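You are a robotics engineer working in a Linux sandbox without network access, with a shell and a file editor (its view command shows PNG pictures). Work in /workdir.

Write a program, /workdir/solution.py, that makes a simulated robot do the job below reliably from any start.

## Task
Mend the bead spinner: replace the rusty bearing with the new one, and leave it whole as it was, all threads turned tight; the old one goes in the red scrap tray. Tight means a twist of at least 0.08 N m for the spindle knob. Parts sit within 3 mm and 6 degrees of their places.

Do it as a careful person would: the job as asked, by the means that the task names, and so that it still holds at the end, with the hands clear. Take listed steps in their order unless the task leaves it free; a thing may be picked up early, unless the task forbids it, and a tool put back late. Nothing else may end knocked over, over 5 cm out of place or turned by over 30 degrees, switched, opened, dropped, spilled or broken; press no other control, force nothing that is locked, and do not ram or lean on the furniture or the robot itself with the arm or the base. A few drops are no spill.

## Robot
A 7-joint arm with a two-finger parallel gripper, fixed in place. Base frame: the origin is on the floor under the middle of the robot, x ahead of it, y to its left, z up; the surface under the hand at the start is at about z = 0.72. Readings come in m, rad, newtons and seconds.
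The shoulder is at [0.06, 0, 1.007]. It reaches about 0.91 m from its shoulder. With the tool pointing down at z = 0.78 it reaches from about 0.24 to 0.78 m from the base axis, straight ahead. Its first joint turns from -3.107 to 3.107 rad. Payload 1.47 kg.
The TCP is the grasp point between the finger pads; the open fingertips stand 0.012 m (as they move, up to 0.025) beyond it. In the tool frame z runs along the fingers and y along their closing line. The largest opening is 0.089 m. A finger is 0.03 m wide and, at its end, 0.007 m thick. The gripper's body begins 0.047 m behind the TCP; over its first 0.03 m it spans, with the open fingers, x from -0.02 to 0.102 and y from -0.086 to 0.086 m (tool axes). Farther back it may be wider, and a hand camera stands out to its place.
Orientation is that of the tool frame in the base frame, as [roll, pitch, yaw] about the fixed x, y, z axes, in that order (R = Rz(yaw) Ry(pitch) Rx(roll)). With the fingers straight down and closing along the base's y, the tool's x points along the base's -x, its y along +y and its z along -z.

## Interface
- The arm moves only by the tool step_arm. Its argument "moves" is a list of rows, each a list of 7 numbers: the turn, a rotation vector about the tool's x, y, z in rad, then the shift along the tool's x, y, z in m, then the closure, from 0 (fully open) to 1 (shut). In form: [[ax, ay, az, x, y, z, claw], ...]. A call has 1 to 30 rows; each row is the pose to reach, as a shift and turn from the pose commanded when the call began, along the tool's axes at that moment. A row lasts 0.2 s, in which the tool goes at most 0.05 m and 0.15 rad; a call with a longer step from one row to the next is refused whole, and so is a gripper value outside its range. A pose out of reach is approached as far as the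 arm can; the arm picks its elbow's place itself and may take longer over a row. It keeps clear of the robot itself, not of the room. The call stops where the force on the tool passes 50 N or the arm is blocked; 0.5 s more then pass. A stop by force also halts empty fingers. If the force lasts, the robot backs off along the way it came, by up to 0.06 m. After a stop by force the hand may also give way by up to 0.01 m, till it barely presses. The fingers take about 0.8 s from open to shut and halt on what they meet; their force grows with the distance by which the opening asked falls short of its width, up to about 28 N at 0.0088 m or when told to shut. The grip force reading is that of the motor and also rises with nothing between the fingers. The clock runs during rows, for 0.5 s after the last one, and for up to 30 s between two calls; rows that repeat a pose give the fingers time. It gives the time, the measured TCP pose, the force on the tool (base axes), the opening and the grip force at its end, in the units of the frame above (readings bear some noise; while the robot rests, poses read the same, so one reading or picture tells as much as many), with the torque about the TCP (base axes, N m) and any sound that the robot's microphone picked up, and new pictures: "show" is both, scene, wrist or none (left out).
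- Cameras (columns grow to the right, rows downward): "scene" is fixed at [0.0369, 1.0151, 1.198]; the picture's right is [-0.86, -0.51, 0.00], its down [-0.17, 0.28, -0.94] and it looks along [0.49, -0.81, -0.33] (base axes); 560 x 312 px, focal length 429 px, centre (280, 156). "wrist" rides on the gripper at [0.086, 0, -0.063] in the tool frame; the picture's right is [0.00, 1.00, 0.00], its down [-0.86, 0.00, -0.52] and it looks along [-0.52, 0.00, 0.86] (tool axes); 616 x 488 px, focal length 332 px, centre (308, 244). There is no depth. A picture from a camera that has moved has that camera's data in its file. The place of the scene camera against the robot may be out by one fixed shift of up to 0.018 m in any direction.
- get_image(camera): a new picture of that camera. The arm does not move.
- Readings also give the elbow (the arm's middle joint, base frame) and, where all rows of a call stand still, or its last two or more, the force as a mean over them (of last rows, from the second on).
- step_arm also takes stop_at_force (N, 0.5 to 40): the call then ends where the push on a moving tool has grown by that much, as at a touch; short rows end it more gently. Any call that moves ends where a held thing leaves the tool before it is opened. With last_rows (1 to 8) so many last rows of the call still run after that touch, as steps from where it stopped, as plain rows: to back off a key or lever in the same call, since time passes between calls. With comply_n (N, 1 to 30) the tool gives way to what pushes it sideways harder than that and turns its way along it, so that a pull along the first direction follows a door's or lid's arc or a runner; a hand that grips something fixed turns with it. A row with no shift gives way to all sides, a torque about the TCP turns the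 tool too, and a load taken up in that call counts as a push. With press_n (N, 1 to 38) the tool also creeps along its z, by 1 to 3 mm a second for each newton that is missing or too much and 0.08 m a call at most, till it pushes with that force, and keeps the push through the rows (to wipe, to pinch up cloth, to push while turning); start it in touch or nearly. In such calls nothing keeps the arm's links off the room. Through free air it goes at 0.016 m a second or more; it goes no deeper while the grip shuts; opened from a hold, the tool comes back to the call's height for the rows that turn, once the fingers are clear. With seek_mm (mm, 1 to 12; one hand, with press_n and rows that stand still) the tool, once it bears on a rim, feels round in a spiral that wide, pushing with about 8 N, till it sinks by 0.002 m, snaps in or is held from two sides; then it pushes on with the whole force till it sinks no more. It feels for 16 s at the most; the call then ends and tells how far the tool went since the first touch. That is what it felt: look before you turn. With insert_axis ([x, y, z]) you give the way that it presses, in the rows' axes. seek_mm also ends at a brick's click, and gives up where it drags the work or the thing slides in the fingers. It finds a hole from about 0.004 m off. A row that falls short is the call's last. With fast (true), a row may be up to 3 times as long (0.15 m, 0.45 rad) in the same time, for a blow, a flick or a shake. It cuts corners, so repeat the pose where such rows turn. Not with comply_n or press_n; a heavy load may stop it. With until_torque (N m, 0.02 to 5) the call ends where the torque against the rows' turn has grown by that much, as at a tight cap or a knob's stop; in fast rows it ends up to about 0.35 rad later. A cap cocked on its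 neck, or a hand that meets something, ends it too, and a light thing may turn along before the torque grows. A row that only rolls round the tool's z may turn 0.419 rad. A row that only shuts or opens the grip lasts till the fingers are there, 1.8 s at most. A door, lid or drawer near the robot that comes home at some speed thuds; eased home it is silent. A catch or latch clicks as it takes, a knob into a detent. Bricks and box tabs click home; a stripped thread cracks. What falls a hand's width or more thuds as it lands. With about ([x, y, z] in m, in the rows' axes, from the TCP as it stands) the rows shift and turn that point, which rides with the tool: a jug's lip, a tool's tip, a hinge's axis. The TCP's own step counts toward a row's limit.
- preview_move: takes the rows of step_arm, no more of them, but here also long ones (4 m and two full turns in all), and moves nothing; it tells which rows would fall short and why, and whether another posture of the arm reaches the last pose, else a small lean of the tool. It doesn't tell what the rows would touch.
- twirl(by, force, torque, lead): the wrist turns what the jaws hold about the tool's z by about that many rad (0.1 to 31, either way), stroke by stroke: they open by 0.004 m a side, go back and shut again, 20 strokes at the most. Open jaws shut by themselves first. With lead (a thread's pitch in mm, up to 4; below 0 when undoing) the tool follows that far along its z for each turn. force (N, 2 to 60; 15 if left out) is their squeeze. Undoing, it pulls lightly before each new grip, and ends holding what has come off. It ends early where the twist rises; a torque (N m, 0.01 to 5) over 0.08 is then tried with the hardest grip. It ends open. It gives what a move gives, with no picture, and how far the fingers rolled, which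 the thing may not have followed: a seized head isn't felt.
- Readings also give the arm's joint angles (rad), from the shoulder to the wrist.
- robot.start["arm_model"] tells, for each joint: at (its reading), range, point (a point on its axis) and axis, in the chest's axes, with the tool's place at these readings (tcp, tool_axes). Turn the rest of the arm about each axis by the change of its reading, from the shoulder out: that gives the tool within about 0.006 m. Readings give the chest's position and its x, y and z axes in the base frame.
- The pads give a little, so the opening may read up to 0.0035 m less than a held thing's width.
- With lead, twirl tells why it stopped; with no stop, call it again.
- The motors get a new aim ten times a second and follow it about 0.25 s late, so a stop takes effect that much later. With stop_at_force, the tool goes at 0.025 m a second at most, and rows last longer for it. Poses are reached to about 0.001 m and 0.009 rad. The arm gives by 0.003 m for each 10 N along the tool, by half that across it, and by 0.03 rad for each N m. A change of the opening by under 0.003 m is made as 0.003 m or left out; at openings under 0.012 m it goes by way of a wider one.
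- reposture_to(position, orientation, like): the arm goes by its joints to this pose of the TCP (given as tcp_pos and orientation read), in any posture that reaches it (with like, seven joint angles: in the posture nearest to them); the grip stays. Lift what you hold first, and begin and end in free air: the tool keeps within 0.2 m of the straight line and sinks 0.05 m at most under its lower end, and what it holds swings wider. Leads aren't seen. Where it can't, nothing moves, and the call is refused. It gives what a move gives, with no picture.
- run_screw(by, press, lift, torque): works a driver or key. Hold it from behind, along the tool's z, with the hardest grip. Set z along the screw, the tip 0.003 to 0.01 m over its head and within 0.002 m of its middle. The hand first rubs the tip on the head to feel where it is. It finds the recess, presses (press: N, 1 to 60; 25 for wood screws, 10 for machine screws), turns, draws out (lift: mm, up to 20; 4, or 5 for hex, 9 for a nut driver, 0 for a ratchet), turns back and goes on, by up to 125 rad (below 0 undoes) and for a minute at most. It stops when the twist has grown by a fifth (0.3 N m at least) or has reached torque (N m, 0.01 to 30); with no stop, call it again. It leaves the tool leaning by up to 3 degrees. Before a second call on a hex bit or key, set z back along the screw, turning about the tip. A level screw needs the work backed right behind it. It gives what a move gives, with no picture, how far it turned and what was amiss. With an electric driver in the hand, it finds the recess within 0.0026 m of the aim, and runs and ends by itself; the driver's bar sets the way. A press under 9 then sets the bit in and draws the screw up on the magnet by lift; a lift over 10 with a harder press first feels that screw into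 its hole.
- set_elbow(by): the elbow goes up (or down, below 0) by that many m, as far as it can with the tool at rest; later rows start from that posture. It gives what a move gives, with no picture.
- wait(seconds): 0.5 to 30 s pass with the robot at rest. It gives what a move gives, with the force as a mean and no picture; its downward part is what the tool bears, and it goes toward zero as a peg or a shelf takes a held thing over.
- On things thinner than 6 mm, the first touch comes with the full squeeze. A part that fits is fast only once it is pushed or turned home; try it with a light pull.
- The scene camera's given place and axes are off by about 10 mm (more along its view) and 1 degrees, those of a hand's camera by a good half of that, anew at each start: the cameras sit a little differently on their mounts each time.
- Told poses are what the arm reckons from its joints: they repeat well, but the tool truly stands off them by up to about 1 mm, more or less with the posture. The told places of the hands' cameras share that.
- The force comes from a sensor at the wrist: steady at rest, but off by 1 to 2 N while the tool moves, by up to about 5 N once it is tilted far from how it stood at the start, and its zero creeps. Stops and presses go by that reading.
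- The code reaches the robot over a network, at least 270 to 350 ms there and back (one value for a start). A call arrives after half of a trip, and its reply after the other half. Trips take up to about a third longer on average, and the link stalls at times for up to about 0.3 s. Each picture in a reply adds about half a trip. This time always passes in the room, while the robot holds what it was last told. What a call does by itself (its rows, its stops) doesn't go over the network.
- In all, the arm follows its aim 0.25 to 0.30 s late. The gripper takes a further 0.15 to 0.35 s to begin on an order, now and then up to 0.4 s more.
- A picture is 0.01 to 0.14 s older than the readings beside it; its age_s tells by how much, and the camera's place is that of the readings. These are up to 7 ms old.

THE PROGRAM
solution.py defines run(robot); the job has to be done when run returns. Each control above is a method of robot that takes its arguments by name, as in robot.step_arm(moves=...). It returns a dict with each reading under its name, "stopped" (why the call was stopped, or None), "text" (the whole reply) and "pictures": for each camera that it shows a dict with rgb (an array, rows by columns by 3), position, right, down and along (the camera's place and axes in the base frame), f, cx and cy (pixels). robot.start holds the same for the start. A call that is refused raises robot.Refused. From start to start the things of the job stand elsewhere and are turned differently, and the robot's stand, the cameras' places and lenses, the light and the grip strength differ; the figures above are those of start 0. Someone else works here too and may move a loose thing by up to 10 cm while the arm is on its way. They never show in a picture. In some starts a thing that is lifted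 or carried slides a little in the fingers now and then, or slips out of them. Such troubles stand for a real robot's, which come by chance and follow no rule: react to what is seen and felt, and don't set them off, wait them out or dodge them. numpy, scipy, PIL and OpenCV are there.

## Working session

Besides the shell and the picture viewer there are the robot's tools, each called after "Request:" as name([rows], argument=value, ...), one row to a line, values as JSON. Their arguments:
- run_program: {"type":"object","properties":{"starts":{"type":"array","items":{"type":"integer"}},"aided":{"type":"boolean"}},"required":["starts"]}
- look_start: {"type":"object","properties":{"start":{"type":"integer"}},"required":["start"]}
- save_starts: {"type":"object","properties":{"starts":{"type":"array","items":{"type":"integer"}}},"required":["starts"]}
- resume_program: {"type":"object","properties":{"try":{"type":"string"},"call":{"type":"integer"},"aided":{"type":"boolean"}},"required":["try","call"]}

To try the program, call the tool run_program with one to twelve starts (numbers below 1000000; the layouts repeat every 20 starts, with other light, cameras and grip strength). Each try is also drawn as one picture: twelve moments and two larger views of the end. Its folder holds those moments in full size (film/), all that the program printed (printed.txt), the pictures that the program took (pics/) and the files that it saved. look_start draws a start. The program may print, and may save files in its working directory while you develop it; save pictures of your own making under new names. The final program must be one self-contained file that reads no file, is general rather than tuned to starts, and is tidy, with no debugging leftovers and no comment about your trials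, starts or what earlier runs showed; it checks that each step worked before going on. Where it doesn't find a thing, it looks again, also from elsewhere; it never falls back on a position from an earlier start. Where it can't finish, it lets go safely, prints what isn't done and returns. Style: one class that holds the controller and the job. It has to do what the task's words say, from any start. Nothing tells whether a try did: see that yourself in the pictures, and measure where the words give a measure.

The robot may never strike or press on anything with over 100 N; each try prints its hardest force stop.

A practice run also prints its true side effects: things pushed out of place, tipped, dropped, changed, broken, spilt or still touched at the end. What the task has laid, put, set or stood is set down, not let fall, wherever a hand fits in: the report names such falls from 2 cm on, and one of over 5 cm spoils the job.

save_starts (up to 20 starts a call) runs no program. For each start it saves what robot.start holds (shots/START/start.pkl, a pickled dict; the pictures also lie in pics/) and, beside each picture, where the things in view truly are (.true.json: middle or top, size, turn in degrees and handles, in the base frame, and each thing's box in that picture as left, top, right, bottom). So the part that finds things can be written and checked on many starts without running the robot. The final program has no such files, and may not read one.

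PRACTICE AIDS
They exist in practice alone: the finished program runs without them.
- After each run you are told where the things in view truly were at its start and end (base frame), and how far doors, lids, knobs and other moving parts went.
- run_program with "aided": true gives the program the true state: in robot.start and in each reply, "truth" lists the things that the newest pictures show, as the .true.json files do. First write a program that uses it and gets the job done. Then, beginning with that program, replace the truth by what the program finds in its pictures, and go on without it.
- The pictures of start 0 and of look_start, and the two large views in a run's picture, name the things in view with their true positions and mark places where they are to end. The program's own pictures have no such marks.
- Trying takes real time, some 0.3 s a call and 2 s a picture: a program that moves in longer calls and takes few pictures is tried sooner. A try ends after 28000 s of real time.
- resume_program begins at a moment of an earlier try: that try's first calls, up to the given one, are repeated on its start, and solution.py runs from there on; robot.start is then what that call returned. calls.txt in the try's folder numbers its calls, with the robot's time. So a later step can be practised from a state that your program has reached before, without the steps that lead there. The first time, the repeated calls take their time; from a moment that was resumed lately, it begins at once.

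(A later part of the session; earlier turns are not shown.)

Request:
run_program(starts=[2,4,5,8,11,6,0,1,3,7,9,12], aided=true)

```text
start 2: the program ran to its end; ended at 315 s after 81 calls; force stops 0; side effects: spinner foot was pushed out of place; spinner knob is still touched; picture: runs/017_start2/film.png
truly, at the start (base frame, m): new bearing middle [0.355, 0.454, 0.753], turned -90.0 degrees; spinner bowl middle [0.485, 0.314, 0.806], turned -90.0 degrees; twirl grip middle [0.485, 0.314, 0.842], turned -90.0 degrees; spindle knob middle [0.485, 0.314, 0.867], turned -90.0 degrees; red scrap tray top [0.495, 0.514, 0.748], turned 90.0 degrees; spinner foot middle [0.485, 0.314, 0.806], turned -90.0 degrees; bead spinner project board middle [0.435, 0.314, 0.737], turned -90.0 degrees; red scrap tray middle [0.495, 0.514, 0.756], turned -90.0 degrees
truly, at the end (base frame, m): new bearing middle [0.355, 0.454, 0.753], turned -90.0 degrees; spinner bowl middle [0.509, 0.308, 1.011], turned 6.0 degrees; twirl grip middle [0.508, 0.308, 1.047], turned 6.0 degrees; spindle knob middle [0.508, 0.308, 1.078], turned -148.0 degrees; rusty bearing middle [0.509, 0.308, 0.985], turned 6.0 degrees; red scrap tray top [0.495, 0.514, 0.748], turned 90.0 degrees; spinner foot middle [0.509, 0.308, 1.011], turned 6.0 degrees; bead spinner project board middle [0.435, 0.314, 0.737], turned -90.0 degrees; bead spinner leaflet middle [0.757, 0.359, 0.853], turned -102.0 degrees; red scrap tray middle [0.495, 0.514, 0.756], turned -90.0 degrees
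88.3 #67 X knob seek (0, 0) f2.5 S1.7[-10.5  -2.3] F[5.1, 4.6, 4.9] tilt0.7 [] F [5.1, 4.6] foot [-8.  2.] rel [-0.6 -0.1 -0.2] dt 21
~~~~^^^^^^^^
  File "solution.py", line 861, in insertions
    ok = s.insertion(name, [(method, o) for o in offs])
  File "solution.py", line 832, in insertion
    s.close_in('foot', pose_for)
    ~~~~~~~~~~^^^^^^^^^^^^^^^^^^
  File "solution.py", line 483, in close_in
    self.search(name)
    ~~~~~~~~~~~^^^^^^
  File "solution.py", line 801, in f
    try: r = getattr(SpinnerJob, n)(s, *a, **k)
             ~~~~~~~~~~~~~~~~~~~~~~^^^^^^^^^^^^
  File "solution.py", line 471, in search
    raise RuntimeError("could not find the " + " or the ".join(missing))
RuntimeError: could not find the foot

start 4: the program ran to its end; ended at 777 s after 251 calls; force stops 0; side effects: none; picture: runs/017_start4/film.png
truly, at the start (base frame, m): new bearing middle [0.355, 0.354, 0.753], turned -90.0 degrees; spinner bowl middle [0.485, 0.214, 0.806], turned -90.0 degrees; twirl grip middle [0.485, 0.214, 0.842], turned -90.0 degrees; spindle knob middle [0.485, 0.214, 0.867], turned -90.0 degrees; red scrap tray top [0.495, 0.414, 0.748], turned 90.0 degrees; red scrap tray middle [0.495, 0.414, 0.756], turned -90.0 degrees; spinner foot middle [0.485, 0.214, 0.806], turned -90.0 degrees; bead spinner project board middle [0.435, 0.214, 0.737], turned -90.0 degrees; bead spinner leaflet middle [0.726, 0.315, 0.853], turned -87.0 degrees
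truly, at the end (base frame, m): new bearing middle [0.355, 0.354, 0.753], turned -90.0 degrees; spinner bowl middle [0.465, 0.07, 0.765], turned -88.0 degrees; rusty bearing middle [0.335, 0.281, 0.749], turned -122.0 degrees; red scrap tray top [0.495, 0.414, 0.748], turned 90.0 degrees; bead spinner project board middle [0.435, 0.214, 0.737], turned -90.0 degrees; spinner foot middle [0.469, 0.209, 0.806], turned -90.0 degrees; red scrap tray middle [0.495, 0.414, 0.756], turned -90.0 degrees; bead spinner leaflet middle [0.726, 0.315, 0.853], turned -87.0 degrees
) f15.1 S0.0[ 0.4 -0.4] F[3.5, 1.4, 4.5] tilt0.3 [] F [3.5, 1.4] foot [-1.  0.] rel [-0.8 -0.1  0.3] dt 26
16.2 #121 X sleeve seek (1.5, 0) f29.6 S0.1[-0.8 -0.4] F[0.9, 0.2, 0.2] tilt0.4 [stopped in row 3: it sank and bears again, or is held from t] F [0.9, 0.2] foot [0. 0.] rel [-0.5 -0.1  0.4] dt 11
38.6 #130 X sleeve seek (0, 2) f39.3 S29.5[ 0.4 -1.3] F[0.8, -0.5, 0.0] tilt0.3 [stopped in row 3: it sank and bears again, or is held from t] f29.8 S0.0[ 0.3 -2. ] F[0.7, 0.0, 0.1] tilt0.6 [stopped in row 3: it sank and bears again, or is held from t] F [0.7, 0.0] foot [1. 0.] rel [-0.9 -0.3  0.3] dt 18
56.9 #137 X sleeve seek (-3, 0) f39.0 S-0.1[ 4.3 -0.1] F[0.5, 0.2, 1.0] tilt1.1 [stopped in row 3: it sank and bears again, or is held from t] F [0.5, 0.2] foot [-1.  0.] rel [-0.5 -0.   0.2] dt 14
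84.8 #146 X sleeve seek (2.5, -2.5) f40.0 S29.3[-1.1  1.2] F[0.4, 0.6, 0.5] tilt0.2 [stopped in row 3: it sank and bears again, or is held from t] f29.3 S0.2[-1.7  1.4] F[1.8, 3.5, -1.6] tilt0.9 [stopped in row 3: it sank and bears again, or is held from t] F [1.8, 3.5] foot [0. 0.] rel [-0.4 -0.4  0.5] dt 24
30.9 #165 X bowl seek (0, 0) f-0.3 F [0.5, -0.6] foot [0. 0.] rel [-1.4  0.1  0. ] dt 9
51.3 #172 X bowl seek (1.5, 0) f71.6 S-0.2[-1.1  0.1] F[0.8, -0.5, 0.2] tilt0.3 [stopped in row 3: it sank and bears again, or is held from t] F [0.8, -0.5] foot [0. 0.] rel [-1.1 -0.1  0.1] dt 14
72.0 #179 X bowl seek (0, 2) f70.9 S-0.2[ 0.8 -2. ] F[0.2, -0.5, 1.8] tilt0.6 [] F [0.2, -0.5] foot [0. 0.] rel [-1.1  0.3  0.1] dt 15
91.7 #186 X bowl seek (-3, 0) f81.0 S1.2[3.1 0.5] F[0.6, 0.1, -1.1] tilt1.0 [] F [0.6, 0.1] foot [0. 0.] rel [-0.6  0.3 -0.5] dt 14
12.8 #193 X bowl seek (2.5, -2.5) f80.8 S0.7[-1.2  2.3] F[0.5, 0.2, -0.6] tilt0.6 [] F [0.5, 0.2] foot [0. 0.] rel [-0.8 -0.1  0. ] dt 15
61.6 #212 X old bearing seek (0, 0) f0.2 F [-0.4, -0.9] foot [0. 0.] rel [-0.2  0.3  0.1] dt 10
84.4 #220 X old bearing seek (1.5, 0) f83.0 S3.0[-0.9 -0.2] F[-0.7, -0.6, -1.3] tilt0.4 [] f0.6 F [-0.7, -0.6] foot [0. 0.] rel [ 0.2 -0.5  0.4] dt 16
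11.0 #228 X old bearing seek (0, 2) f82.5 S3.1[ 0.9 -1. ] F[0.4, -3.3, -1.1] tilt0.5 [] f0.4 F [0.1, -3.3] foot [0. 0.] rel [0.2 0.4 0.2] dt 20
34.3 #236 X old bearing seek (-3, 0) f94.4 S14.4[4.1 0.5] F[-0.5, -0.9, -1.8] tilt0.7 [] f0.5 F [-0.7, -0.4] foot [0. 0.] rel [ 0.3 -0.2  0.2] dt 17
59.2 #244 X old bearing seek (2.5, -2.5) f93.7 S13.4[-1.4  3. ] F[-0.8, -0.8, -0.9] tilt0.4 [] f1.0 F [-1.0, -0.9] foot [0. 0.] rel [0.1 0.3 0.9] dt 19

start 5: the program ran to its end; ended at 316 s after 84 calls; force stops 0; side effects: spinner knob is still touched; picture: runs/017_start5/film.png
truly, at the start (base frame, m): new bearing middle [0.355, 0.354, 0.753], turned -90.0 degrees; spinner bowl middle [0.485, 0.214, 0.806], turned -90.0 degrees; twirl grip middle [0.485, 0.214, 0.842], turned -90.0 degrees; spindle knob middle [0.485, 0.214, 0.867], turned -90.0 degrees; red scrap tray top [0.495, 0.414, 0.748], turned 90.0 degrees; spinner foot middle [0.485, 0.214, 0.806], turned -90.0 degrees; bead spinner project board middle [0.435, 0.214, 0.737], turned -90.0 degrees; red scrap tray middle [0.495, 0.414, 0.756], turned -90.0 degrees
truly, at the end (base frame, m): new bearing middle [0.355, 0.354, 0.753], turned -90.0 degrees; spinner bowl middle [0.502, 0.222, 1.007], turned 1.0 degrees; twirl grip middle [0.502, 0.222, 1.043], turned 1.0 degrees; spindle knob middle [0.501, 0.222, 1.074], turned -12.0 degrees; rusty bearing middle [0.503, 0.223, 0.981], turned 1.0 degrees; red scrap tray top [0.495, 0.414, 0.748], turned 90.0 degrees; spinner foot middle [0.502, 0.222, 1.007], turned 1.0 degrees; bead spinner project board middle [0.435, 0.214, 0.737], turned -90.0 degrees; bead spinner leaflet middle [0.74, 0.184, 0.853], turned -99.0 degrees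; red scrap tray middle [0.495, 0.414, 0.756], turned -90.0 degrees
66.6 #63 X knob seek (0, 0) f0.2 F [-0.4, 0.6] foot [0. 0.] rel [-1.3  0.2  0. ] dt 6
92.3 #70 X knob seek (1.5, 0) f4.1 S0.4[-8.4 -0.9] F[3.0, 5.3, 4.5] tilt0.2 [] F [3.0, 5.3] foot [-5.  0.] rel [-0.6  0.3 -0.8] dt 23
~~~~^^^^^^^^
  File "solution.py", line 861, in insertions
    ok = s.insertion(name, [(method, o) for o in offs])
  File "solution.py", line 832, in insertion
    s.close_in('foot', pose_for)
    ~~~~~~~~~~^^^^^^^^^^^^^^^^^^
  File "solution.py", line 483, in close_in
    self.search(name)
    ~~~~~~~~~~~^^^^^^
  File "solution.py", line 801, in f
    try: r = getattr(SpinnerJob, n)(s, *a, **k)
             ~~~~~~~~~~~~~~~~~~~~~~^^^^^^^^^^^^
  File "solution.py", line 471, in search
    raise RuntimeError("could not find the " + " or the ".join(missing))
RuntimeError: could not find the foot

start 8: the program ran to its end; ended at 709 s after 276 calls; force stops 0; side effects: none; picture: runs/017_start8/film.png
truly, at the start (base frame, m): new bearing middle [0.355, 0.404, 0.753], turned -90.0 degrees; spinner bowl middle [0.485, 0.264, 0.806], turned -90.0 degrees; twirl grip middle [0.485, 0.264, 0.842], turned -90.0 degrees; spindle knob middle [0.485, 0.264, 0.867], turned -90.0 degrees; red scrap tray top [0.495, 0.464, 0.748], turned 90.0 degrees
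truly, at the end (base frame, m): new bearing middle [0.355, 0.404, 0.753], turned -90.0 degrees; spinner bowl middle [0.465, 0.118, 0.765], turned -89.0 degrees; rusty bearing middle [0.333, 0.33, 0.749], turned -122.0 degrees; red scrap tray top [0.495, 0.464, 0.748], turned 90.0 degrees; bead spinner project board middle [0.435, 0.264, 0.737], turned -90.0 degrees; spinner foot middle [0.479, 0.262, 0.806], turned -90.0 degrees; red scrap tray middle [0.495, 0.464, 0.756], turned -90.0 degrees; bead spinner leaflet middle [0.747, 0.261, 0.853], turned -95.0 degrees
 #120 X sleeve comp (0, 0) f29.2 C4.1[0.5 0.3] F[-0.2, 0.4, 0.4] tilt0.2 [] f-0.0 F [-0.3, 0.0] foot [0. 0.] rel [-0.6  0.   0.2] dt 10
92.4 #130 X sleeve comp (1.5, 0) f30.0 C25.9[-1.6  0.5] F[1.5, 3.6, 1.2] tilt0.2 [] f21.9 C3.9[-1.4  0.6] F[0.2, 0.7, 0.0] tilt0.2 [] f-0.0 F [-0.5, 0.3] foot [0. 0.] rel [-0.4  0.2  0.2] dt 14
09.7 #139 X sleeve comp (0, 2) f30.2 C29.0[ 0.1 -0.4] F[0.0, -1.6, 6.3] tilt0.2 [] f20.0 C2.6[ 0.6 -0.9] F[0.1, 0.6, 0.1] tilt0.4 [] f-0.1 F [-0.2, 0.5] foot [0. 0.] rel [-0.2 -0.   0.1] dt 14
28.1 #149 X sleeve comp (-3, 0) f39.6 C29.1[2.7 0.5] F[-0.2, 0.0, 4.7] tilt0.3 [] f25.3 C5.4[2.8 0.8] F[0.4, 0.3, 0.5] tilt0.1 [] f-0.1 F [-0.5, 0.3] foot [0. 0.] rel [-0.1  0.6  0.1] dt 14
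46.5 #159 X sleeve comp (2.5, -2.5) f40.7 C40.7[ 0.1 -0.1] F[-0.1, 0.0, 4.9] tilt0.4 [] f41.1 C41.0[-0.5 -0.2] F[-1.0, -0.6, 6.7] tilt0.3 [] f41.0 F [0.5, 0.4] foot [0. 1.] rel [0.1 0.3 0.2] dt 14
92.8 #180 X bowl comp (0, 0) f71.3 C47.6[-0.5  0. ] F[0.3, 0.6, -0.3] tilt0.4 [] f-0.0 F [0.1, 0.2] foot [0. 0.] rel [-0.2  0.6  0.2] dt 12
09.7 #187 X bowl comp (1.5, 0) f71.7 C56.9[-1.2  0.2] F[0.0, 0.5, -0.3] tilt0.4 [] f-0.0 F [-0.1, 0.7] foot [0. 0.] rel [ 0.2 -0.   0.2] dt 12
29.2 #196 X bowl comp (0, 2) f80.8 C61.1[-0.2 -1.1] F[1.3, -1.7, 0.8] tilt0.2 [] f20.5 C-0.2[ 0.4 -1.6] F[-1.4, -0.4, 4.1] tilt0.2 [] F [-1.4, -0.4] foot [0. 1.] rel [0.3 0.2 0. ] dt 14
51.0 #206 X bowl comp (-3, 0) f76.9 C64.4[3.  0.6] F[1.3, 0.7, -0.4] tilt0.2 [] f29.2 C7.9[3.1 0.1] F[0.5, 0.0, 0.1] tilt0.2 [] f-0.1 F [0.1, 0.2] foot [0. 0.] rel [0.4 0.6 0.1] dt 16
71.0 #216 X bowl comp (2.5, -2.5) f82.8 C82.7[ 0.2 -0.3] F[-0.3, 0.0, 5.1] tilt0.2 [] f82.6 C82.6[-0.  -0.3] F[0.6, 0.7, 4.5] tilt0.2 [] f82.6 F [0.4, 0.6] foot [0. 0.] rel [-0.1  0.6 -0.2] dt 14
16.7 #236 X old bearing comp (0, 0) f-0.0 F [-0.2, 1.3] foot [0. 0.] rel [ 1.3 -0.2 -1.2] dt 10
35.7 #244 X old bearing comp (1.5, 0) f83.2 C69.5[-1.2  0.1] F[-0.6, 1.1, 0.0] tilt0.4 [] f-0.0 F [-0.8, 0.8] foot [0. 0.] rel [ 0.4 -0.3 -0.6] dt 13
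54.6 #252 X old bearing comp (0, 2) f83.5 C70.0[ 0.4 -1.4] F[0.5, 0.6, 0.2] tilt0.3 [] f-0.0 F [-0.1, 0.9] foot [0. 0.] rel [ 1.3 -0.5 -1.1] dt 13
73.7 #260 X old bearing comp (-3, 0) f83.4 C69.2[2.9 0. ] F[0.4, 0.8, -0.2] tilt0.0 [] f-0.0 F [-0.5, 0.8] foot [0. 0.] rel [ 0.8  0.2 -0.8] dt 13
93.7 #269 X old bearing comp (2.5, -2.5) f93.9 C93.9[-0.   0.7] F[0.4, 0.0, 5.9] tilt0.4 [] f93.7 C93.7[0.1 0.7] F[0.5, 0.1, 5.9] tilt0.3 [] f93.7 F [0.4, -0.1] foot [0. 0.] rel [ 1.3  0.2 -0.3] dt 15

start 11: the program ran to its end; ended at 742 s after 281 calls; force stops 0; side effects: none; picture: runs/017_start11/film.png
truly, at the start (base frame, m): new bearing middle [0.305, 0.304, 0.753], turned -90.0 degrees; spinner bowl middle [0.435, 0.164, 0.806], turned -90.0 degrees; twirl grip middle [0.435, 0.164, 0.842], turned -90.0 degrees; spindle knob middle [0.435, 0.164, 0.867], turned -90.0 degrees; red scrap tray top [0.445, 0.364, 0.748], turned 90.0 degrees; spinner foot middle [0.435, 0.164, 0.806], turned -90.0 degrees; bead spinner project board middle [0.385, 0.164, 0.737], turned -90.0 degrees
truly, at the end (base frame, m): new bearing middle [0.305, 0.304, 0.753], turned -90.0 degrees; spinner bowl middle [0.415, 0.019, 0.765], turned -90.0 degrees; twirl grip middle [0.465, -0.076, 0.759], turned -91.0 degrees; spindle knob middle [0.38, -0.076, 0.752], turned -91.0 degrees; rusty bearing middle [0.284, 0.23, 0.749], turned -114.0 degrees; red scrap tray top [0.445, 0.364, 0.748], turned 90.0 degrees; bead spinner project board middle [0.385, 0.164, 0.737], turned -90.0 degrees; spinner foot middle [0.427, 0.161, 0.806], turned -90.0 degrees; red scrap tray middle [0.445, 0.364, 0.756], turned -90.0 degrees; bead spinner leaflet middle [0.698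, 0.157, 0.853], turned -86.0 degrees
[] f3.6 F [0.2, -0.2] foot [0. 0.] rel [-0.5  0.5  0.4] dt 15
83.0 #122 X sleeve comp (0, 0) f-0.1 F [-0.3, -0.1] foot [0. 0.] rel [-0.3  0.3  0.2] dt 7
01.8 #132 X sleeve comp (1.5, 0) f39.4 C29.2[-1. -0.] F[-0.3, -0.2, 1.0] tilt0.3 [] f26.4 C4.0[-1.4 -0.1] F[0.1, 0.0, -0.5] tilt0.2 [] f-0.1 F [-0.4, -0.4] foot [0. 0.] rel [-0.1  0.4  0.2] dt 14
19.5 #141 X sleeve comp (0, 2) f30.1 C29.4[ 0.1 -1. ] F[0.5, -1.2, 5.0] tilt0.4 [] f28.7 C7.3[-0.1 -1.6] F[0.3, -0.6, 0.1] tilt0.2 [] f-0.1 F [-0.3, -0.6] foot [0. 0.] rel [-0.9  0.1  0.2] dt 15
38.0 #151 X sleeve comp (-3, 0) f38.8 C26.2[2.8 0.7] F[2.5, -0.1, 1.9] tilt0.1 [] f23.8 C4.3[3.4 1. ] F[0.3, -0.4, 0.7] tilt1.4 [] f0.1 F [-0.1, -0.2] foot [0. 0.] rel [-0.3 -0.4  0.4] dt 14
57.1 #161 X sleeve comp (2.5, -2.5) f40.9 C40.2[0.2 0.6] F[-0.4, -0.3, 5.5] tilt0.4 [] f40.1 C39.4[-0.8  1.2] F[0.6, 0.3, 4.3] tilt0.4 [] f38.6 F [-0.9, 1.9] foot [0. 0.] rel [-0.5  0.6 -0.1] dt 15
03.9 #182 X bowl comp (0, 0) f-0.0 F [-0.7, 0.0] foot [0. 0.] rel [-0.2  0.6  0.3] dt 9
25.7 #192 X bowl comp (1.5, 0) f81.1 C66.7[-0.8 -0.1] F[-0.1, -0.3, -0.6] tilt0.8 [] f26.4 C5.1[-1.8  0.4] F[0.3, -0.5, -0.7] tilt0.3 [] f0.1 F [-0.1, -0.3] foot [0. 0.] rel [-0.7  0.6  0.4] dt 16
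48.0 #202 X bowl comp (0, 2) f71.5 C57.1[-0.4 -1. ] F[2.1, -1.9, 0.5] tilt0.3 [] f52.3 C39.4[-0.  -1.4] F[0.3, -0.1, 0.6] tilt0.5 [] f-0.2 F [-0.1, -0.2] foot [0. 0.] rel [-0.6 -0.3  0.1] dt 16
66.0 #210 X bowl comp (-3, 0) f70.9 C47.6[2.9 0.5] F[0.2, 0.2, -0.5] tilt0.7 [] f-0.2 F [0.6, -0.2] foot [0. 0.] rel [-0.6  0.1  0.1] dt 12
89.2 #220 X bowl comp (2.5, -2.5) f82.6 C71.5[-0.8  1.3] F[0.2, 0.0, 0.0] tilt0.7 [] f71.1 C58.6[-1.9  2.1] F[0.3, 0.4, -0.5] tilt0.7 [] f-0.3 F [0.4, -0.4] foot [0. 0.] rel [-0.9 -0.2  0. ] dt 18
40.2 #241 X old bearing comp (0, 0) f-0.3 F [-0.5, -0.4] foot [0. 0.] rel [-0.1  0.6 -0.5] dt 10
60.5 #249 X old bearing comp (1.5, 0) f83.0 C78.1[-1.2 -0.3] F[-0.6, -0.2, 0.5] tilt0.5 [] f-0.4 F [-0.3, -0.6] foot [0. 0.] rel [-0.3  0.3 -0.5] dt 14
80.1 #257 X old bearing comp (0, 2) f82.8 C72.8[-0.1 -2.1] F[-0.4, -0.8, 0.3] tilt0.2 [] f-0.3 F [-0.1, -0.4] foot [0. 0.] rel [ 0.4 -0.2  0.4] dt 13
99.9 #265 X old bearing comp (-3, 0) f83.2 C73.5[ 2.3 -0. ] F[0.1, -0.3, 0.0] tilt0.1 [] f-0.7 F [-0.2, -0.2] foot [0. 0.] rel [ 0.3 -0.3 -0. ] dt 14
24.0 #274 X old bearing comp (2.5, -2.5) f93.1 C85.4[-1.  2.] F[-0.4, 0.3, 0.6] tilt0.6 [] f83.0 C77.2[-2.4  2.1] F[0.1, 0.3, 0.5] tilt0.6 [] f-0.4 F [0.1, -0.7] foot [0. 0.] rel [-0.  -0.5 -0.7] dt 19

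start 6: the program ran to its end; ended at 725 s after 290 calls; force stops 0; side effects: none; picture: runs/017_start6/film.png
truly, at the start (base frame, m): new bearing middle [0.355, 0.404, 0.753], turned -90.0 degrees; spinner bowl middle [0.485, 0.264, 0.806], turned -90.0 degrees; twirl grip middle [0.485, 0.264, 0.842], turned -90.0 degrees; spindle knob middle [0.485, 0.264, 0.867], turned -90.0 degrees; red scrap tray top [0.495, 0.464, 0.748], turned 90.0 degrees
truly, at the end (base frame, m): new bearing middle [0.355, 0.404, 0.753], turned -90.0 degrees; spinner bowl middle [0.464, 0.116, 0.765], turned -89.0 degrees; twirl grip middle [0.514, 0.023, 0.759], turned -100.0 degrees; spindle knob middle [0.429, 0.022, 0.752], turned -76.0 degrees; rusty bearing middle [0.333, 0.33, 0.749], turned -123.0 degrees; red scrap tray top [0.495, 0.464, 0.748], turned 90.0 degrees; bead spinner project board middle [0.435, 0.264, 0.737], turned -90.0 degrees; spinner foot middle [0.481, 0.263, 0.806], turned -90.0 degrees; red scrap tray middle [0.495, 0.464, 0.756], turned -90.0 degrees; bead spinner leaflet middle [0.737, 0.306, 0.853], turned -97.0 degrees
lt0.3 [] f19.5 C0.2[-0.5 -0.3] F[-1.3, -1.1, 6.4] tilt0.3 [] F [-1.3, -1.1] foot [0. 0.] rel [1.  0.7 0.8] dt 12
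12.7 #140 X sleeve comp (1.5, 0) f30.0 C25.8[-1.7 -0.6] F[0.4, 0.2, 0.0] tilt0.2 [] f20.5 C-0.1[-1.  -0.2] F[-4.2, -2.9, 7.4] tilt0.5 [] F [-4.2, -2.9] foot [0. 0.] rel [1.4 0.4 0.5] dt 12
30.0 #150 X sleeve comp (0, 2) f39.8 C32.6[-0.7 -0.7] F[-0.4, -1.0, -0.2] tilt0.4 [] f30.0 C24.3[-0.5 -2. ] F[2.0, -0.1, 1.4] tilt0.2 [] f20.3 F [2.5, 0.3] foot [0. 0.] rel [1.4 0.2 0.9] dt 13
45.9 #159 X sleeve comp (-3, 0) f30.0 C23.0[ 2.2 -0.2] F[2.2, 0.6, 1.2] tilt0.3 [] f16.1 C-0.1[2.9 0.1] F[-1.1, -0.8, 4.8] tilt0.2 [] F [-1.1, -0.8] foot [0. 0.] rel [1.2 0.6 0.5] dt 12
64.1 #169 X sleeve comp (2.5, -2.5) f40.7 C40.5[-0.2 -0.2] F[-0.9, -0.4, 6.5] tilt0.3 [] f41.0 C41.0[-1.  -0.8] F[-1.1, -0.5, 6.8] tilt0.2 [] f40.8 F [-1.2, -1.2] foot [0. 0.] rel [ 1.4 -0.1  0.4] dt 14
10.1 #190 X bowl comp (0, 0) f-0.2 F [-0.6, -1.0] foot [0. 0.] rel [0.5 0.5 0.4] dt 9
28.2 #198 X bowl comp (1.5, 0) f81.0 C67.2[-1.4 -0.2] F[-0.9, 0.4, -1.3] tilt0.7 [] f24.5 C0.1[-1.7 -0.3] F[-0.1, -0.2, -1.0] tilt0.4 [] F [-0.1, -0.2] foot [0. 0.] rel [0.1 0.5 0.7] dt 14
47.1 #208 X bowl comp (0, 2) f80.8 C70.4[-0.1  0.2] F[-2.4, -2.0, 6.0] tilt0.5 [] f59.5 C56.2[-0.4 -0.9] F[0.5, -0.4, 3.4] tilt0.5 [] f55.8 F [0.2, -0.6] foot [0. 0.] rel [0.6 0.8 0.4] dt 13
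63.4 #216 X bowl comp (-3, 0) f71.2 C53.0[2.2 0.4] F[0.0, -0.3, -0.9] tilt0.3 [] f-0.3 F [-0.1, -0.6] foot [0. 0.] rel [0.9 0.5 0.3] dt 12
83.1 #226 X bowl comp (2.5, -2.5) f82.3 C82.1[1.1 1.1] F[-0.3, -0.4, 4.4] tilt0.3 [] f82.0 C72.3[-1.2  2.4] F[-1.1, 0.2, -0.4] tilt0.5 [] f71.3 F [-0.7, 1.0] foot [0. 0.] rel [ 1.   0.9 -0.1] dt 14
32.4 #249 X old bearing comp (0, 0) f59.6 C34.8[-0.3 -0.9] F[-0.3, -0.7, -0.6] tilt0.4 [] f-0.3 F [-0.7, -0.6] foot [0. 0.] rel [ 1.5 -0.  -1.2] dt 12
51.1 #257 X old bearing comp (1.5, 0) f83.1 C66.5[-1.4 -0.8] F[-0.6, -0.1, -0.5] tilt0.4 [] f0.0 F [-0.7, -0.5] foot [0. 0.] rel [ 2.4 -0.  -1.3] dt 13
70.0 #265 X old bearing comp (0, 2) f92.6 C78.7[-0.4 -2.4] F[1.5, -1.4, -1.0] tilt0.4 [] f-0.2 F [-0.2, -1.1] foot [0. 0.] rel [ 2.   0.3 -0.2] dt 13
88.9 #273 X old bearing comp (-3, 0) f83.3 C71.5[ 2.8 -1.4] F[-0.1, -0.2, -0.5] tilt0.1 [] f-0.3 F [-0.5, -0.5] foot [0. 0.] rel [ 2.2  0.6 -0.4] dt 13
09.9 #283 X old bearing comp (2.5, -2.5) f93.6 C93.5[-0.4  0.4] F[-0.5, -0.7, 5.1] tilt0.5 [] f93.5 C93.5[-0.5  0.3] F[-0.9, -1.0, 7.3] tilt0.4 [] f93.3 F [-0.4, -0.7] foot [0. 0.] rel [ 2.4  0.3 -1. ] dt 15

start 0: the program ran to its end; ended at 941 s after 404 calls; force stops 0; side effects: none; picture: runs/017_start0/film.png
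truly, at the start (base frame, m): new bearing middle [0.355, 0.404, 0.753], turned -90.0 degrees; spinner bowl middle [0.485, 0.264, 0.806], turned -90.0 degrees; twirl grip middle [0.485, 0.264, 0.842], turned -90.0 degrees; spindle knob middle [0.485, 0.264, 0.867], turned -90.0 degrees; red scrap tray top [0.495, 0.464, 0.748], turned 90.0 degrees; spinner foot middle [0.485, 0.264, 0.806], turned -90.0 degrees; bead spinner project board middle [0.435, 0.264, 0.737], turned -90.0 degrees; red scrap tray middle [0.495, 0.464, 0.756], turned -90.0 degrees; bead spinner leaflet middle [0.778, 0.334, 0.853], turned -105.0 degrees
truly, at the end (base frame, m): new bearing middle [0.355, 0.404, 0.753], turned -90.0 degrees; spinner bowl middle [0.485, 0.264, 0.806], turned -90.0 degrees; twirl grip middle [0.515, 0.024, 0.759], turned -75.0 degrees; spindle knob middle [0.469, 0.017, 0.752], turned -119.0 degrees; red scrap tray top [0.495, 0.464, 0.748], turned 90.0 degrees; spinner foot middle [0.485, 0.264, 0.806], turned -90.0 degrees; bead spinner project board middle [0.435, 0.264, 0.737], turned -90.0 degrees; bead spinner leaflet middle [0.778, 0.334, 0.853], turned -105.0 degrees; bracelet box middle [0.375, -0.347, 0.733], turned -89.0 degrees; red scrap tray middle [0.495, 0.464, 0.756], turned -90.0 degrees
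38.7 #97 X knob fast [-0. -1.  1.] [0. 0. 1.] [ 0. -0.  0.] [-0. -0.  1.] 
72.2 #116 X sleeve fast [-0.  0. -0.] [-1. -0. -0.] [-0. -0.  0.] [ 0. -1.  0.] 
13.5 #135 X knob slow [1. 0. 0.] [-0.  0.  0.] [ 0. -1.  1.] [ 0. -0.  1.] 
54.4 #154 X sleeve slow [ 0. -0.  0.] [-0. -0.  1.] [ 0. -0.  0.] [-0. -0.  0.] 
87.8 #173 X knob fast [ 0. -0.  0.] [ 0. -1. -0.] [ 1. -0.  0.] [-0.  0.  1.] 
21.1 #192 X sleeve fast [1. 0. 0.] [-0.  0.  0.] [-0.  0.  1.] [-0. -0.  0.] 
62.4 #211 X knob slow [-0. -0.  0.] [0. 0. 1.] [-0. -1.  1.] [-0. -1.  0.] 
03.4 #230 X sleeve slow [-0. -1. -0.] [-0. -0.  0.] [ 0. -1.  0.] [-1. -0.  0.] 
36.2 #249 X knob fast [-0. -0.  1.] [ 0. -1.  1.] [ 0. -0.  0.] [-0. -0.  0.] 
69.5 #268 X sleeve fast [-0. -1.  1.] [-1. -0.  0.] [ 0. -0.  1.] [-0. -1.  1.] 
10.3 #287 X knob slow [ 1. -0.  0.] [1. 0. 1.] [1. 0. 0.] [ 0. -0.  0.] 
51.5 #306 X sleeve slow [-1.  0.  1.] [-1. -1.  0.] [-1. -0.  1.] [-1. -0.  0.] 
80.0 #323 X knob fast [ 0. -0.  1.] [-8. 37. 99.] stopped in row 5:  ('LOST', (array([0.469, 0.017, 0.753]), 179, -119.0))
16.3 #342 X sleeve fast [-0. -0.  0.] [0. 0. 0.] [-0.  0.  0.] [ 0. -1.  0.] 
26.5 #347 X knob lies [0.469 0.017 0.752] 180 -119.0
64.5 #364 X sleeve slow [-0. -0.  0.] [-0.  0.  0.] [-0. -0.  0.] [-0. -0. -1.] 
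93.8 #381 X sleeve fast [0. 0. 0.] [-0. -0.  1.] [-0. -1.  0.] [-0. -0.  0.] 
30.4 #398 X sleeve slow [-1. -1.  0.] [-0. -0.  0.] [-0. -0.  1.] [0. 0. 0.]

start 1: the program ran to its end; ended at 1051 s after 450 calls; force stops 0; side effects: none; picture: runs/017_start1/film.png
truly, at the start (base frame, m): new bearing middle [0.305, 0.304, 0.753], turned -90.0 degrees; spinner bowl middle [0.435, 0.164, 0.806], turned -90.0 degrees; twirl grip middle [0.435, 0.164, 0.842], turned -90.0 degrees; spindle knob middle [0.435, 0.164, 0.867], turned -90.0 degrees; red scrap tray top [0.445, 0.364, 0.748], turned 90.0 degrees; spinner foot middle [0.435, 0.164, 0.806], turned -90.0 degrees; bead spinner project board middle [0.385, 0.164, 0.737], turned -90.0 degrees
truly, at the end (base frame, m): new bearing middle [0.305, 0.304, 0.753], turned -90.0 degrees; spinner bowl middle [0.435, 0.164, 0.806], turned -90.0 degrees; twirl grip middle [0.465, -0.076, 0.759], turned -102.0 degrees; spindle knob middle [0.38, -0.076, 0.752], turned -81.0 degrees; red scrap tray top [0.445, 0.364, 0.748], turned 90.0 degrees; spinner foot middle [0.435, 0.164, 0.806], turned -90.0 degrees; bead spinner project board middle [0.385, 0.164, 0.737], turned -90.0 degrees; bead spinner leaflet middle [0.707, 0.212, 0.853], turned -89.0 degrees; bracelet box middle [0.325, -0.447, 0.733], turned -89.0 degrees; red scrap tray middle [0.445, 0.364, 0.756], turned -90.0 degrees
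34.1 #93 X knob fast [ 0. -0. -0.] [-0.  0.  0.] [-0.  0. -0.] [-0.  0.  0.] 
68.4 #112 X sleeve fast [-1.  0.  0.] [0. 0. 0.] [-1. -0.  0.] [-0.  0.  0.] 
10.7 #131 X knob slow [1. 0. 0.] [ 0.  0. -0.] [-0.  0. -0.] [0. 1. 0.] 
51.9 #150 X sleeve slow [-0.  0.  0.] [-0.  0. -1.] [-0.  1. -1.] [-0.  0.  0.] 
86.3 #169 X knob fast [ 0. -0.  0.] [ 0.  0. -0.] [ 0. -0. -0.] [ 0.  0. -0.] 
21.0 #188 X sleeve fast [0. 0. 0.] [1. 0. 0.] [ 1. -0.  0.] [ 1.  1. -0.] 
63.2 #207 X knob slow [ 1.  0. -0.] [ 0. -0.  0.] [-0. -0. -0.] [ 0. -0. -0.] 
05.0 #226 X sleeve slow [-0.  0. -1.] [-0.  1. -0.] [ 0.  0. -1.] [-1.  0. -1.] 
39.3 #245 X knob fast [ 0. -0. -0.] [ 0.  0. -1.] [ 1.  1. -0.] [ 0.  1. -0.] 
73.4 #264 X sleeve fast [ 0. -0.  1.] [-0.  0.  1.] [-0.  0.  0.] [0. 0. 0.] 
15.7 #283 X knob slow [ 0.  1. -1.] [-0. -0. -1.] [1. 1. 0.] [-0.  0. -1.] 
57.4 #302 X sleeve slow [ 1.  1. -0.] [-0. -0. -1.] [ 0.  1. -1.] [ 0.  0. -0.] 
91.6 #321 X knob fast [ 1.  1. -0.] [ 0.  1. -1.] [ 1. -0.  1.] [ 1.  0. -0.] 
26.8 #340 X sleeve fast [ 1. -0.  0.] [ 1.  0. -0.] [ 0.  1. -1.] [0. 0. 0.] 
55.2 #355 X knob pick failed (array([ 0.462, -0.029,  0.752]), 0, -82.0)
86.9 #369 X sleeve slow [ 1. -0.  1.] [1. 0. 0.] [ 0. -0. -0.] [1. 0. 1.] 
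20.6 #388 X knob fast [1. 0. 0.] [-0.  1.  0.] [0. 0. 0.] [0. 0. 0.] 
54.9 #407 X sleeve fast [-0. -0. -0.] [-0.  0. -0.] [-0. -0.  0.] [ 0.  1. -0.] 
97.4 #426 X knob slow [ 0. -0.  0.] [0. 1. 0.] [ 0. -0.  0.] [0. 0. 0.] 
39.7 #445 X sleeve slow [ 1. -0.  0.] [ 0.  0. -0.] [ 1. -0. -1.] [ 0. -0. -0.]

start 3: the program ran to its end; ended at 1036 s after 449 calls; force stops 0; side effects: none; picture: runs/017_start3/film.png
truly, at the start (base frame, m): new bearing middle [0.405, 0.354, 0.753], turned -90.0 degrees; spinner bowl middle [0.535, 0.214, 0.806], turned -90.0 degrees; twirl grip middle [0.535, 0.214, 0.842], turned -90.0 degrees; spindle knob middle [0.535, 0.214, 0.867], turned -90.0 degrees; red scrap tray top [0.545, 0.414, 0.748], turned 90.0 degrees; spinner foot middle [0.535, 0.214, 0.806], turned -90.0 degrees; bead spinner project board middle [0.485, 0.214, 0.737], turned -90.0 degrees; bead spinner leaflet middle [0.808, 0.225, 0.853], turned -99.0 degrees
truly, at the end (base frame, m): new bearing middle [0.405, 0.354, 0.753], turned -90.0 degrees; spinner bowl middle [0.535, 0.214, 0.806], turned -90.0 degrees; twirl grip middle [0.565, -0.026, 0.759], turned -74.0 degrees; spindle knob middle [0.48, -0.027, 0.752], turned -77.0 degrees; red scrap tray top [0.545, 0.414, 0.748], turned 90.0 degrees; spinner foot middle [0.535, 0.214, 0.806], turned -90.0 degrees; bead spinner project board middle [0.485, 0.214, 0.737], turned -90.0 degrees; bead spinner leaflet middle [0.808, 0.225, 0.853], turned -99.0 degrees; bracelet box middle [0.425, -0.397, 0.733], turned -89.0 degrees; red scrap tray middle [0.545, 0.414, 0.756], turned -90.0 degrees
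31.9 #93 X knob fast [ 1. -0.  0.] [-0.  0.  0.] [ 1. -0. -0.] [ 1. -1. -0.] 
65.6 #112 X sleeve fast [-0. -1.  1.] [0. 0. 1.] [-0.  0.  1.] [ 0.  0. -0.] 
92.8 #126 X knob pick failed (array([ 0.482, -0.026,  0.752]), 0, -81.0)
24.2 #140 X sleeve slow [ 0. -0.  0.] [-0.  0.  0.] [ 0. -1. -0.] [0. 0. 0.] 
57.8 #159 X knob fast [-0. -0. -0.] [ 1. -0.  1.] [-0. -0.  0.] [1. 0. 0.] 
91.5 #178 X sleeve fast [ 0. -0. -0.] [1. 0. 0.] [0. 0. 1.] [ 1. -0. -0.] 
32.9 #197 X knob slow [ 0. -1. -0.] [-0. -0. -1.] [0. 0. 0.] [0. 0. 0.] 
74.5 #216 X sleeve slow [ 1. -0.  0.] [-0. -0.  0.] [ 1. -0. -0.] [ 1. -0. -0.] 
08.1 #235 X knob fast [ 0.  0. -0.] [0. 0. 1.] [ 0. -0.  0.] [ 0. -0.  0.] 
41.9 #254 X sleeve fast [1. 0. 0.] [ 1. -1.  0.] [1. 0. 0.] [0. 0. 0.] 
83.4 #273 X knob slow [0. 0. 0.] [-0. -0.  0.] [-1. -0.  1.] [ 0. -0.  2.] 
25.0 #292 X sleeve slow [0. 0. 0.] [0. 0. 1.] [-0. -0.  0.] [ 1. -0.  0.] 
58.6 #311 X knob fast [-0. -1. -0.] [ 1. -1. -0.] [ 0. -0.  0.] [1. 0. 0.] 
91.5 #330 X sleeve fast [ 0. -0. -0.] [ 1. -0. -0.] [ 1. -1. -0.] [1. 0. 0.] 
33.3 #349 X knob slow [ 1. -0.  0.] [-0.  0.  0.] [-0.  0.  1.] [0. 0. 0.] 
74.6 #368 X sleeve slow [ 0. -0.  0.] [ 1.  0. -0.] [0. 0. 0.] [ 1. -0.  1.] 
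08.6 #387 X knob fast [ 0. -0.  0.] [ 1. -0.  3.] [ 1. -0.  3.] [1. 1. 3.] 
42.1 #406 X sleeve fast [1. 0. 0.] [1. 0. 0.] [ 0. -0. -0.] [ 0. -0.  0.] 
83.8 #425 X knob slow [ 1. -0.  0.] [0. 0. 1.] [0. 0. 1.] [0. 0. 1.] 
25.3 #444 X sleeve slow [ 1.  0. -0.] [-0.  0.  0.] [-0. -0.  0.] [ 0. -0. -0.]

start 7: the program ran to its end; ended at 1080 s after 462 calls; force stops 0; side effects: none; picture: runs/017_start7/film.png
truly, at the start (base frame, m): new bearing middle [0.355, 0.454, 0.753], turned -90.0 degrees; spinner bowl middle [0.485, 0.314, 0.806], turned -90.0 degrees; twirl grip middle [0.485, 0.314, 0.842], turned -90.0 degrees; spindle knob middle [0.485, 0.314, 0.867], turned -90.0 degrees; red scrap tray top [0.495, 0.514, 0.748], turned 90.0 degrees
truly, at the end (base frame, m): new bearing middle [0.355, 0.454, 0.753], turned -90.0 degrees; spinner bowl middle [0.485, 0.314, 0.806], turned -90.0 degrees; twirl grip middle [0.515, 0.076, 0.759], turned -105.0 degrees; spindle knob middle [0.431, 0.074, 0.752], turned -55.0 degrees; red scrap tray top [0.495, 0.514, 0.748], turned 90.0 degrees; spinner foot middle [0.485, 0.314, 0.806], turned -90.0 degrees; bead spinner project board middle [0.435, 0.314, 0.737], turned -90.0 degrees; bracelet box middle [0.375, -0.297, 0.733], turned -89.0 degrees; bead spinner leaflet middle [0.773, 0.415, 0.853], turned -96.0 degrees; red scrap tray middle [0.495, 0.514, 0.756], turned -90.0 degrees
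51.7 #98 X knob fast [-0. -0.  1.] [-1. -0.  1.] [-1. -1.  0.] [-0. -0.  1.] 
86.2 #117 X sleeve fast [-0. -1.  1.] [-0. -1.  1.] [-1.  0.  1.] [-1. -0.  1.] 
28.6 #136 X knob slow [ 0. -0.  1.] [ 0. -1.  0.] [-0. -0.  1.] [-1. -1.  1.] 
70.9 #155 X sleeve slow [-1. -1.  0.] [-0. -0.  0.] [-1. -1.  1.] [ 0. -0.  0.] 
04.5 #174 X knob fast [-1. -0.  1.] [-1. -0.  1.] [ 0. -0.  1.] [-0. -0.  1.] 
39.1 #193 X sleeve fast [ 0. -0.  1.] [-1. -1.  1.] [ 0. -1.  1.] [ 0. -0.  0.] 
81.2 #212 X knob slow [ 1. -0.  1.] [-0. -0.  1.] [0. 0. 2.] [-0. -0.  1.] 
22.8 #231 X sleeve slow [-0. -0.  0.] [-0. -0.  1.] [ 1. -0.  0.] [ 0. -1.  1.] 
52.2 #248 X knob fast [ 0. -1.  1.] [ -1. -12.  86.] stopped in row 4:  ('LOST', (array([0.419, 0.074, 0.752]), 0, -57.0))
89.7 #267 X sleeve fast [-1. -0.  1.] [-1. -1.  0.] [-0. -1.  1.] [-0.  0.  1.] 
32.2 #286 X knob slow [-1.  0.  0.] [-0.  0.  1.] [-1. -0.  0.] [-0.  0.  1.] 
74.4 #305 X sleeve slow [-0. -1.  0.] [-1. -0.  1.] [-0. -0.  1.] [-0.  0. -0.] 
08.2 #324 X knob fast [-1. -1.  1.] [-1.  0.  1.] [-1.  0.  0.] [-1. -1.  1.] 
42.3 #343 X sleeve fast [-0.  0.  1.] [-0. -1.  1.] [ 0. -0.  1.] [-0.  0.  1.] 
71.4 #360 X knob slow [-1. -0.  1.] [-1. -3. 38.] stopped in row 5:  ('LOST', (array([0.429, 0.074, 0.752]), 0, -55.0))
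16.6 #379 X sleeve slow [-0. -1.  1.] [-1. -1.  1.] [-0. -1.  1.] [-1. -0.  0.] 
50.2 #398 X knob fast [-0. -0.  0.] [-0. -0.  0.] [-0.  0.  1.] [-1.  0.  1.] 
84.6 #417 X sleeve fast [ 0. -1.  1.] [ 0. -0.  1.] [ 0. -0.  1.] [ 0. -0.  1.] 
26.3 #436 X knob slow [-0. -0.  1.] [-1.  0.  1.] [ 0. -1.  0.] [-0. -1.  1.] 
68.6 #455 X sleeve slow [-0. -0.  2.] [0. 0. 1.] [0. 0. 1.] [-0. -0.  1.]

start 9: the program ran to its end; ended at 1058 s after 465 calls; force stops 0; side effects: none; picture: runs/017_start9/film.png
truly, at the start (base frame, m): new bearing middle [0.405, 0.404, 0.753], turned -90.0 degrees; spinner bowl middle [0.535, 0.264, 0.806], turned -90.0 degrees; twirl grip middle [0.535, 0.264, 0.842], turned -90.0 degrees; spindle knob middle [0.535, 0.264, 0.867], turned -90.0 degrees; red scrap tray top [0.545, 0.464, 0.748], turned 90.0 degrees
truly, at the end (base frame, m): new bearing middle [0.405, 0.404, 0.753], turned -90.0 degrees; spinner bowl middle [0.535, 0.264, 0.806], turned -90.0 degrees; twirl grip middle [0.565, 0.024, 0.759], turned -77.0 degrees; spindle knob middle [0.481, 0.025, 0.752], turned 148.0 degrees; red scrap tray top [0.545, 0.464, 0.748], turned 90.0 degrees; spinner foot middle [0.535, 0.264, 0.806], turned -90.0 degrees; bead spinner project board middle [0.485, 0.264, 0.737], turned -90.0 degrees; bead spinner leaflet middle [0.792, 0.331, 0.853], turned -89.0 degrees; red scrap tray middle [0.545, 0.464, 0.756], turned -90.0 degrees
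22.3 #95 X knob fast [-1. -0.  1.] [-1.  0.  0.] [-0. -0.  1.] [-1.  0.  0.] 
56.2 #114 X sleeve fast [-0.  0.  0.] [-1. -0.  0.] [-1. -1.  0.] [-1.  0.  0.] 
98.1 #133 X knob slow [-1.  0.  0.] [-0. -1.  0.] [-0. -1.  1.] [-0. -0.  1.] 
39.6 #152 X sleeve slow [-1. -1.  0.] [-1.  0.  0.] [0. 0. 0.] [-1. -1.  1.] 
73.1 #171 X knob fast [ 0. -0.  0.] [-0. -0.  0.] [-0. -0.  1.] [-1. -0.  0.] 
07.1 #190 X sleeve fast [-1.  0. -0.] [-1.  0.  1.] [-1.  0.  1.] [-1.  0.  0.] 
48.7 #209 X knob slow [-1.  0.  0.] [-1. -0.  0.] [-1.  0.  0.] [-0.  0.  1.] 
90.2 #228 X sleeve slow [-1.  0.  0.] [-1.  0.  1.] [-1. -1.  1.] [-1.  0. -0.] 
24.2 #247 X knob fast [-0. -0.  1.] [-1.  0. -0.] [-1. -0.  1.] [-0.  0.  0.] 
58.2 #266 X sleeve fast [-1. -1.  1.] [-1. -0.  0.] [-1. -0.  1.] [-0.  0.  0.] 
99.7 #285 X knob slow [-1. -0.  1.] [-1.  0.  1.] [-1. -1.  1.] [-1.  0.  0.] 
40.6 #304 X sleeve slow [-1.  0.  1.] [-0. -1.  1.] [-1.  0.  0.] [-0. -1.  1.] 
80.5 #327 X knob fast [-0. -0.  1.] [-1.  0.  1.] [-0.  0.  0.] [-0. -0. -0.] 
14.3 #346 X sleeve fast [-1. -0.  0.] [-1. -0.  0.] [-2.  0.  1.] [-1. -0.  0.] 
56.1 #365 X knob slow [-1. -0.  1.] [-1.  0.  0.] [-0. -1.  1.] [-1. -0.  0.] 
96.9 #384 X sleeve slow [-1. -1.  1.] [-1. -0.  0.] [-1. -0.  1.] [-1. -0.  0.] 
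30.4 #403 X knob fast [-1.  0.  0.] [-0. -0.  1.] [-0.  0.  1.] [-1. -1.  0.] 
64.3 #422 X sleeve fast [-0.  0.  0.] [-1. -0.  0.] [-0. -0.  0.] [-0.  0.  0.] 
06.2 #441 X knob slow [-1.  0.  0.] [-1. -0.  0.] [-1. -1.  4.] [-1. -0.  3.] 
47.2 #460 X sleeve slow [-1.  0.  1.] [-2. -0. -0.] [-1.  0.  0.] [-1. -0.  1.]

start 12: the program ran to its end; ended at 1046 s after 460 calls; force stops 0; side effects: none; picture: runs/017_start12/film.png
truly, at the start (base frame, m): new bearing middle [0.405, 0.454, 0.753], turned -90.0 degrees; spinner bowl middle [0.535, 0.314, 0.806], turned -90.0 degrees; twirl grip middle [0.535, 0.314, 0.842], turned -90.0 degrees; spindle knob middle [0.535, 0.314, 0.867], turned -90.0 degrees; red scrap tray top [0.545, 0.514, 0.748], turned 90.0 degrees
truly, at the end (base frame, m): new bearing middle [0.405, 0.454, 0.753], turned -90.0 degrees; spinner bowl middle [0.535, 0.314, 0.806], turned -90.0 degrees; twirl grip middle [0.565, 0.074, 0.759], turned -76.0 degrees; spindle knob middle [0.421, 0.067, 0.755], turned 97.0 degrees; red scrap tray top [0.545, 0.514, 0.748], turned 90.0 degrees; spinner foot middle [0.535, 0.314, 0.806], turned -90.0 degrees; bead spinner project board middle [0.485, 0.314, 0.737], turned -90.0 degrees; bead spinner leaflet middle [0.781, 0.302, 0.853], turned -91.0 degrees; bracelet box middle [0.425, -0.297, 0.733], turned -89.0 degrees; red scrap tray middle [0.545, 0.514, 0.756], turned -90.0 degrees
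28.4 #95 X knob fast [-0.  1. -0.] [-0.  1.  1.] [-0. -0.  0.] [-0.  0. -0.] 
61.7 #114 X sleeve fast [-1.  0.  0.] [-0.  0.  0.] [-0.  0.  1.] [ 0.  0. -0.] 
03.3 #133 X knob slow [ 1.  0. -0.] [ 0. -0.  0.] [1. 1. 0.] [ 0.  0. -0.] 
44.1 #152 X sleeve slow [-1.  0. -0.] [-1. -0. -0.] [-0. -0. -0.] [-1. -0.  0.] 
77.3 #171 X knob fast [0. 0. 0.] [0. 0. 0.] [ 0.  0. -0.] [-0.  1. -0.] 
11.7 #190 X sleeve fast [-1.  1.  0.] [-0.  1. -0.] [-1.  0.  0.] [-0.  1. -0.] 
53.0 #209 X knob slow [0. 1. 0.] [0. 0. 0.] [-1.  1. -0.] [-0.  0. -1.] 
94.4 #228 X sleeve slow [0. 0. 0.] [0. 0. 1.] [-0.  1.  0.] [-0.  1.  0.] 
27.6 #247 X knob fast [-0.  1. -0.] [ 0.  0. -0.] [-1.  1. -1.] [ 0.  1. -0.] 
61.2 #266 X sleeve fast [-1.  1. -1.] [-0.  1. -0.] [-0.  0. -0.] [-0.  0. -0.] 
02.8 #285 X knob slow [0. 1. 1.] [ 0.  0. -0.] [-0.  0.  0.] [ 0.  1. -0.] 
43.8 #304 X sleeve slow [-0.  0. -0.] [-1.  1. -1.] [-1.  0.  0.] [-1.  0. -0.] 
76.8 #323 X knob fast [-0.  1.  0.] [0. 0. 3.] [ 0. -0.  3.] [ 0. -0.  3.] 
09.9 #342 X sleeve fast [-0.  1.  1.] [0. 0. 1.] [-0.  1.  0.] [-1.  0.  0.] 
51.3 #361 X knob slow [0. 1. 0.] [-0.  1. -0.] [0. 0. 0.] [ 0. -0. -0.] 
92.2 #380 X sleeve slow [-0.  1.  0.] [-1.  0. -0.] [-1. -0.  0.] [-0.  0. -1.] 
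25.6 #399 X knob fast [ 0.  1. -0.] [ 0.  0. -0.] [0. 0. 0.] [-0.  0.  1.] 
59.4 #418 X sleeve fast [-1.  1. -1.] [-1.  0. -1.] [-0.  0.  0.] [-1.  1.  0.] 
91.3 #435 X knob slow [-0.  1. -0.] [ -7. -59. 113.] stopped in row 22: ('LOST', (array([0.421, 0.067, 0.755]), 90, 97.0))
35.3 #454 X sleeve slow [-0.  0. -0.] [ 0.  0. -0.] [-1.  0.  0.] [0. 0. 0.]
```

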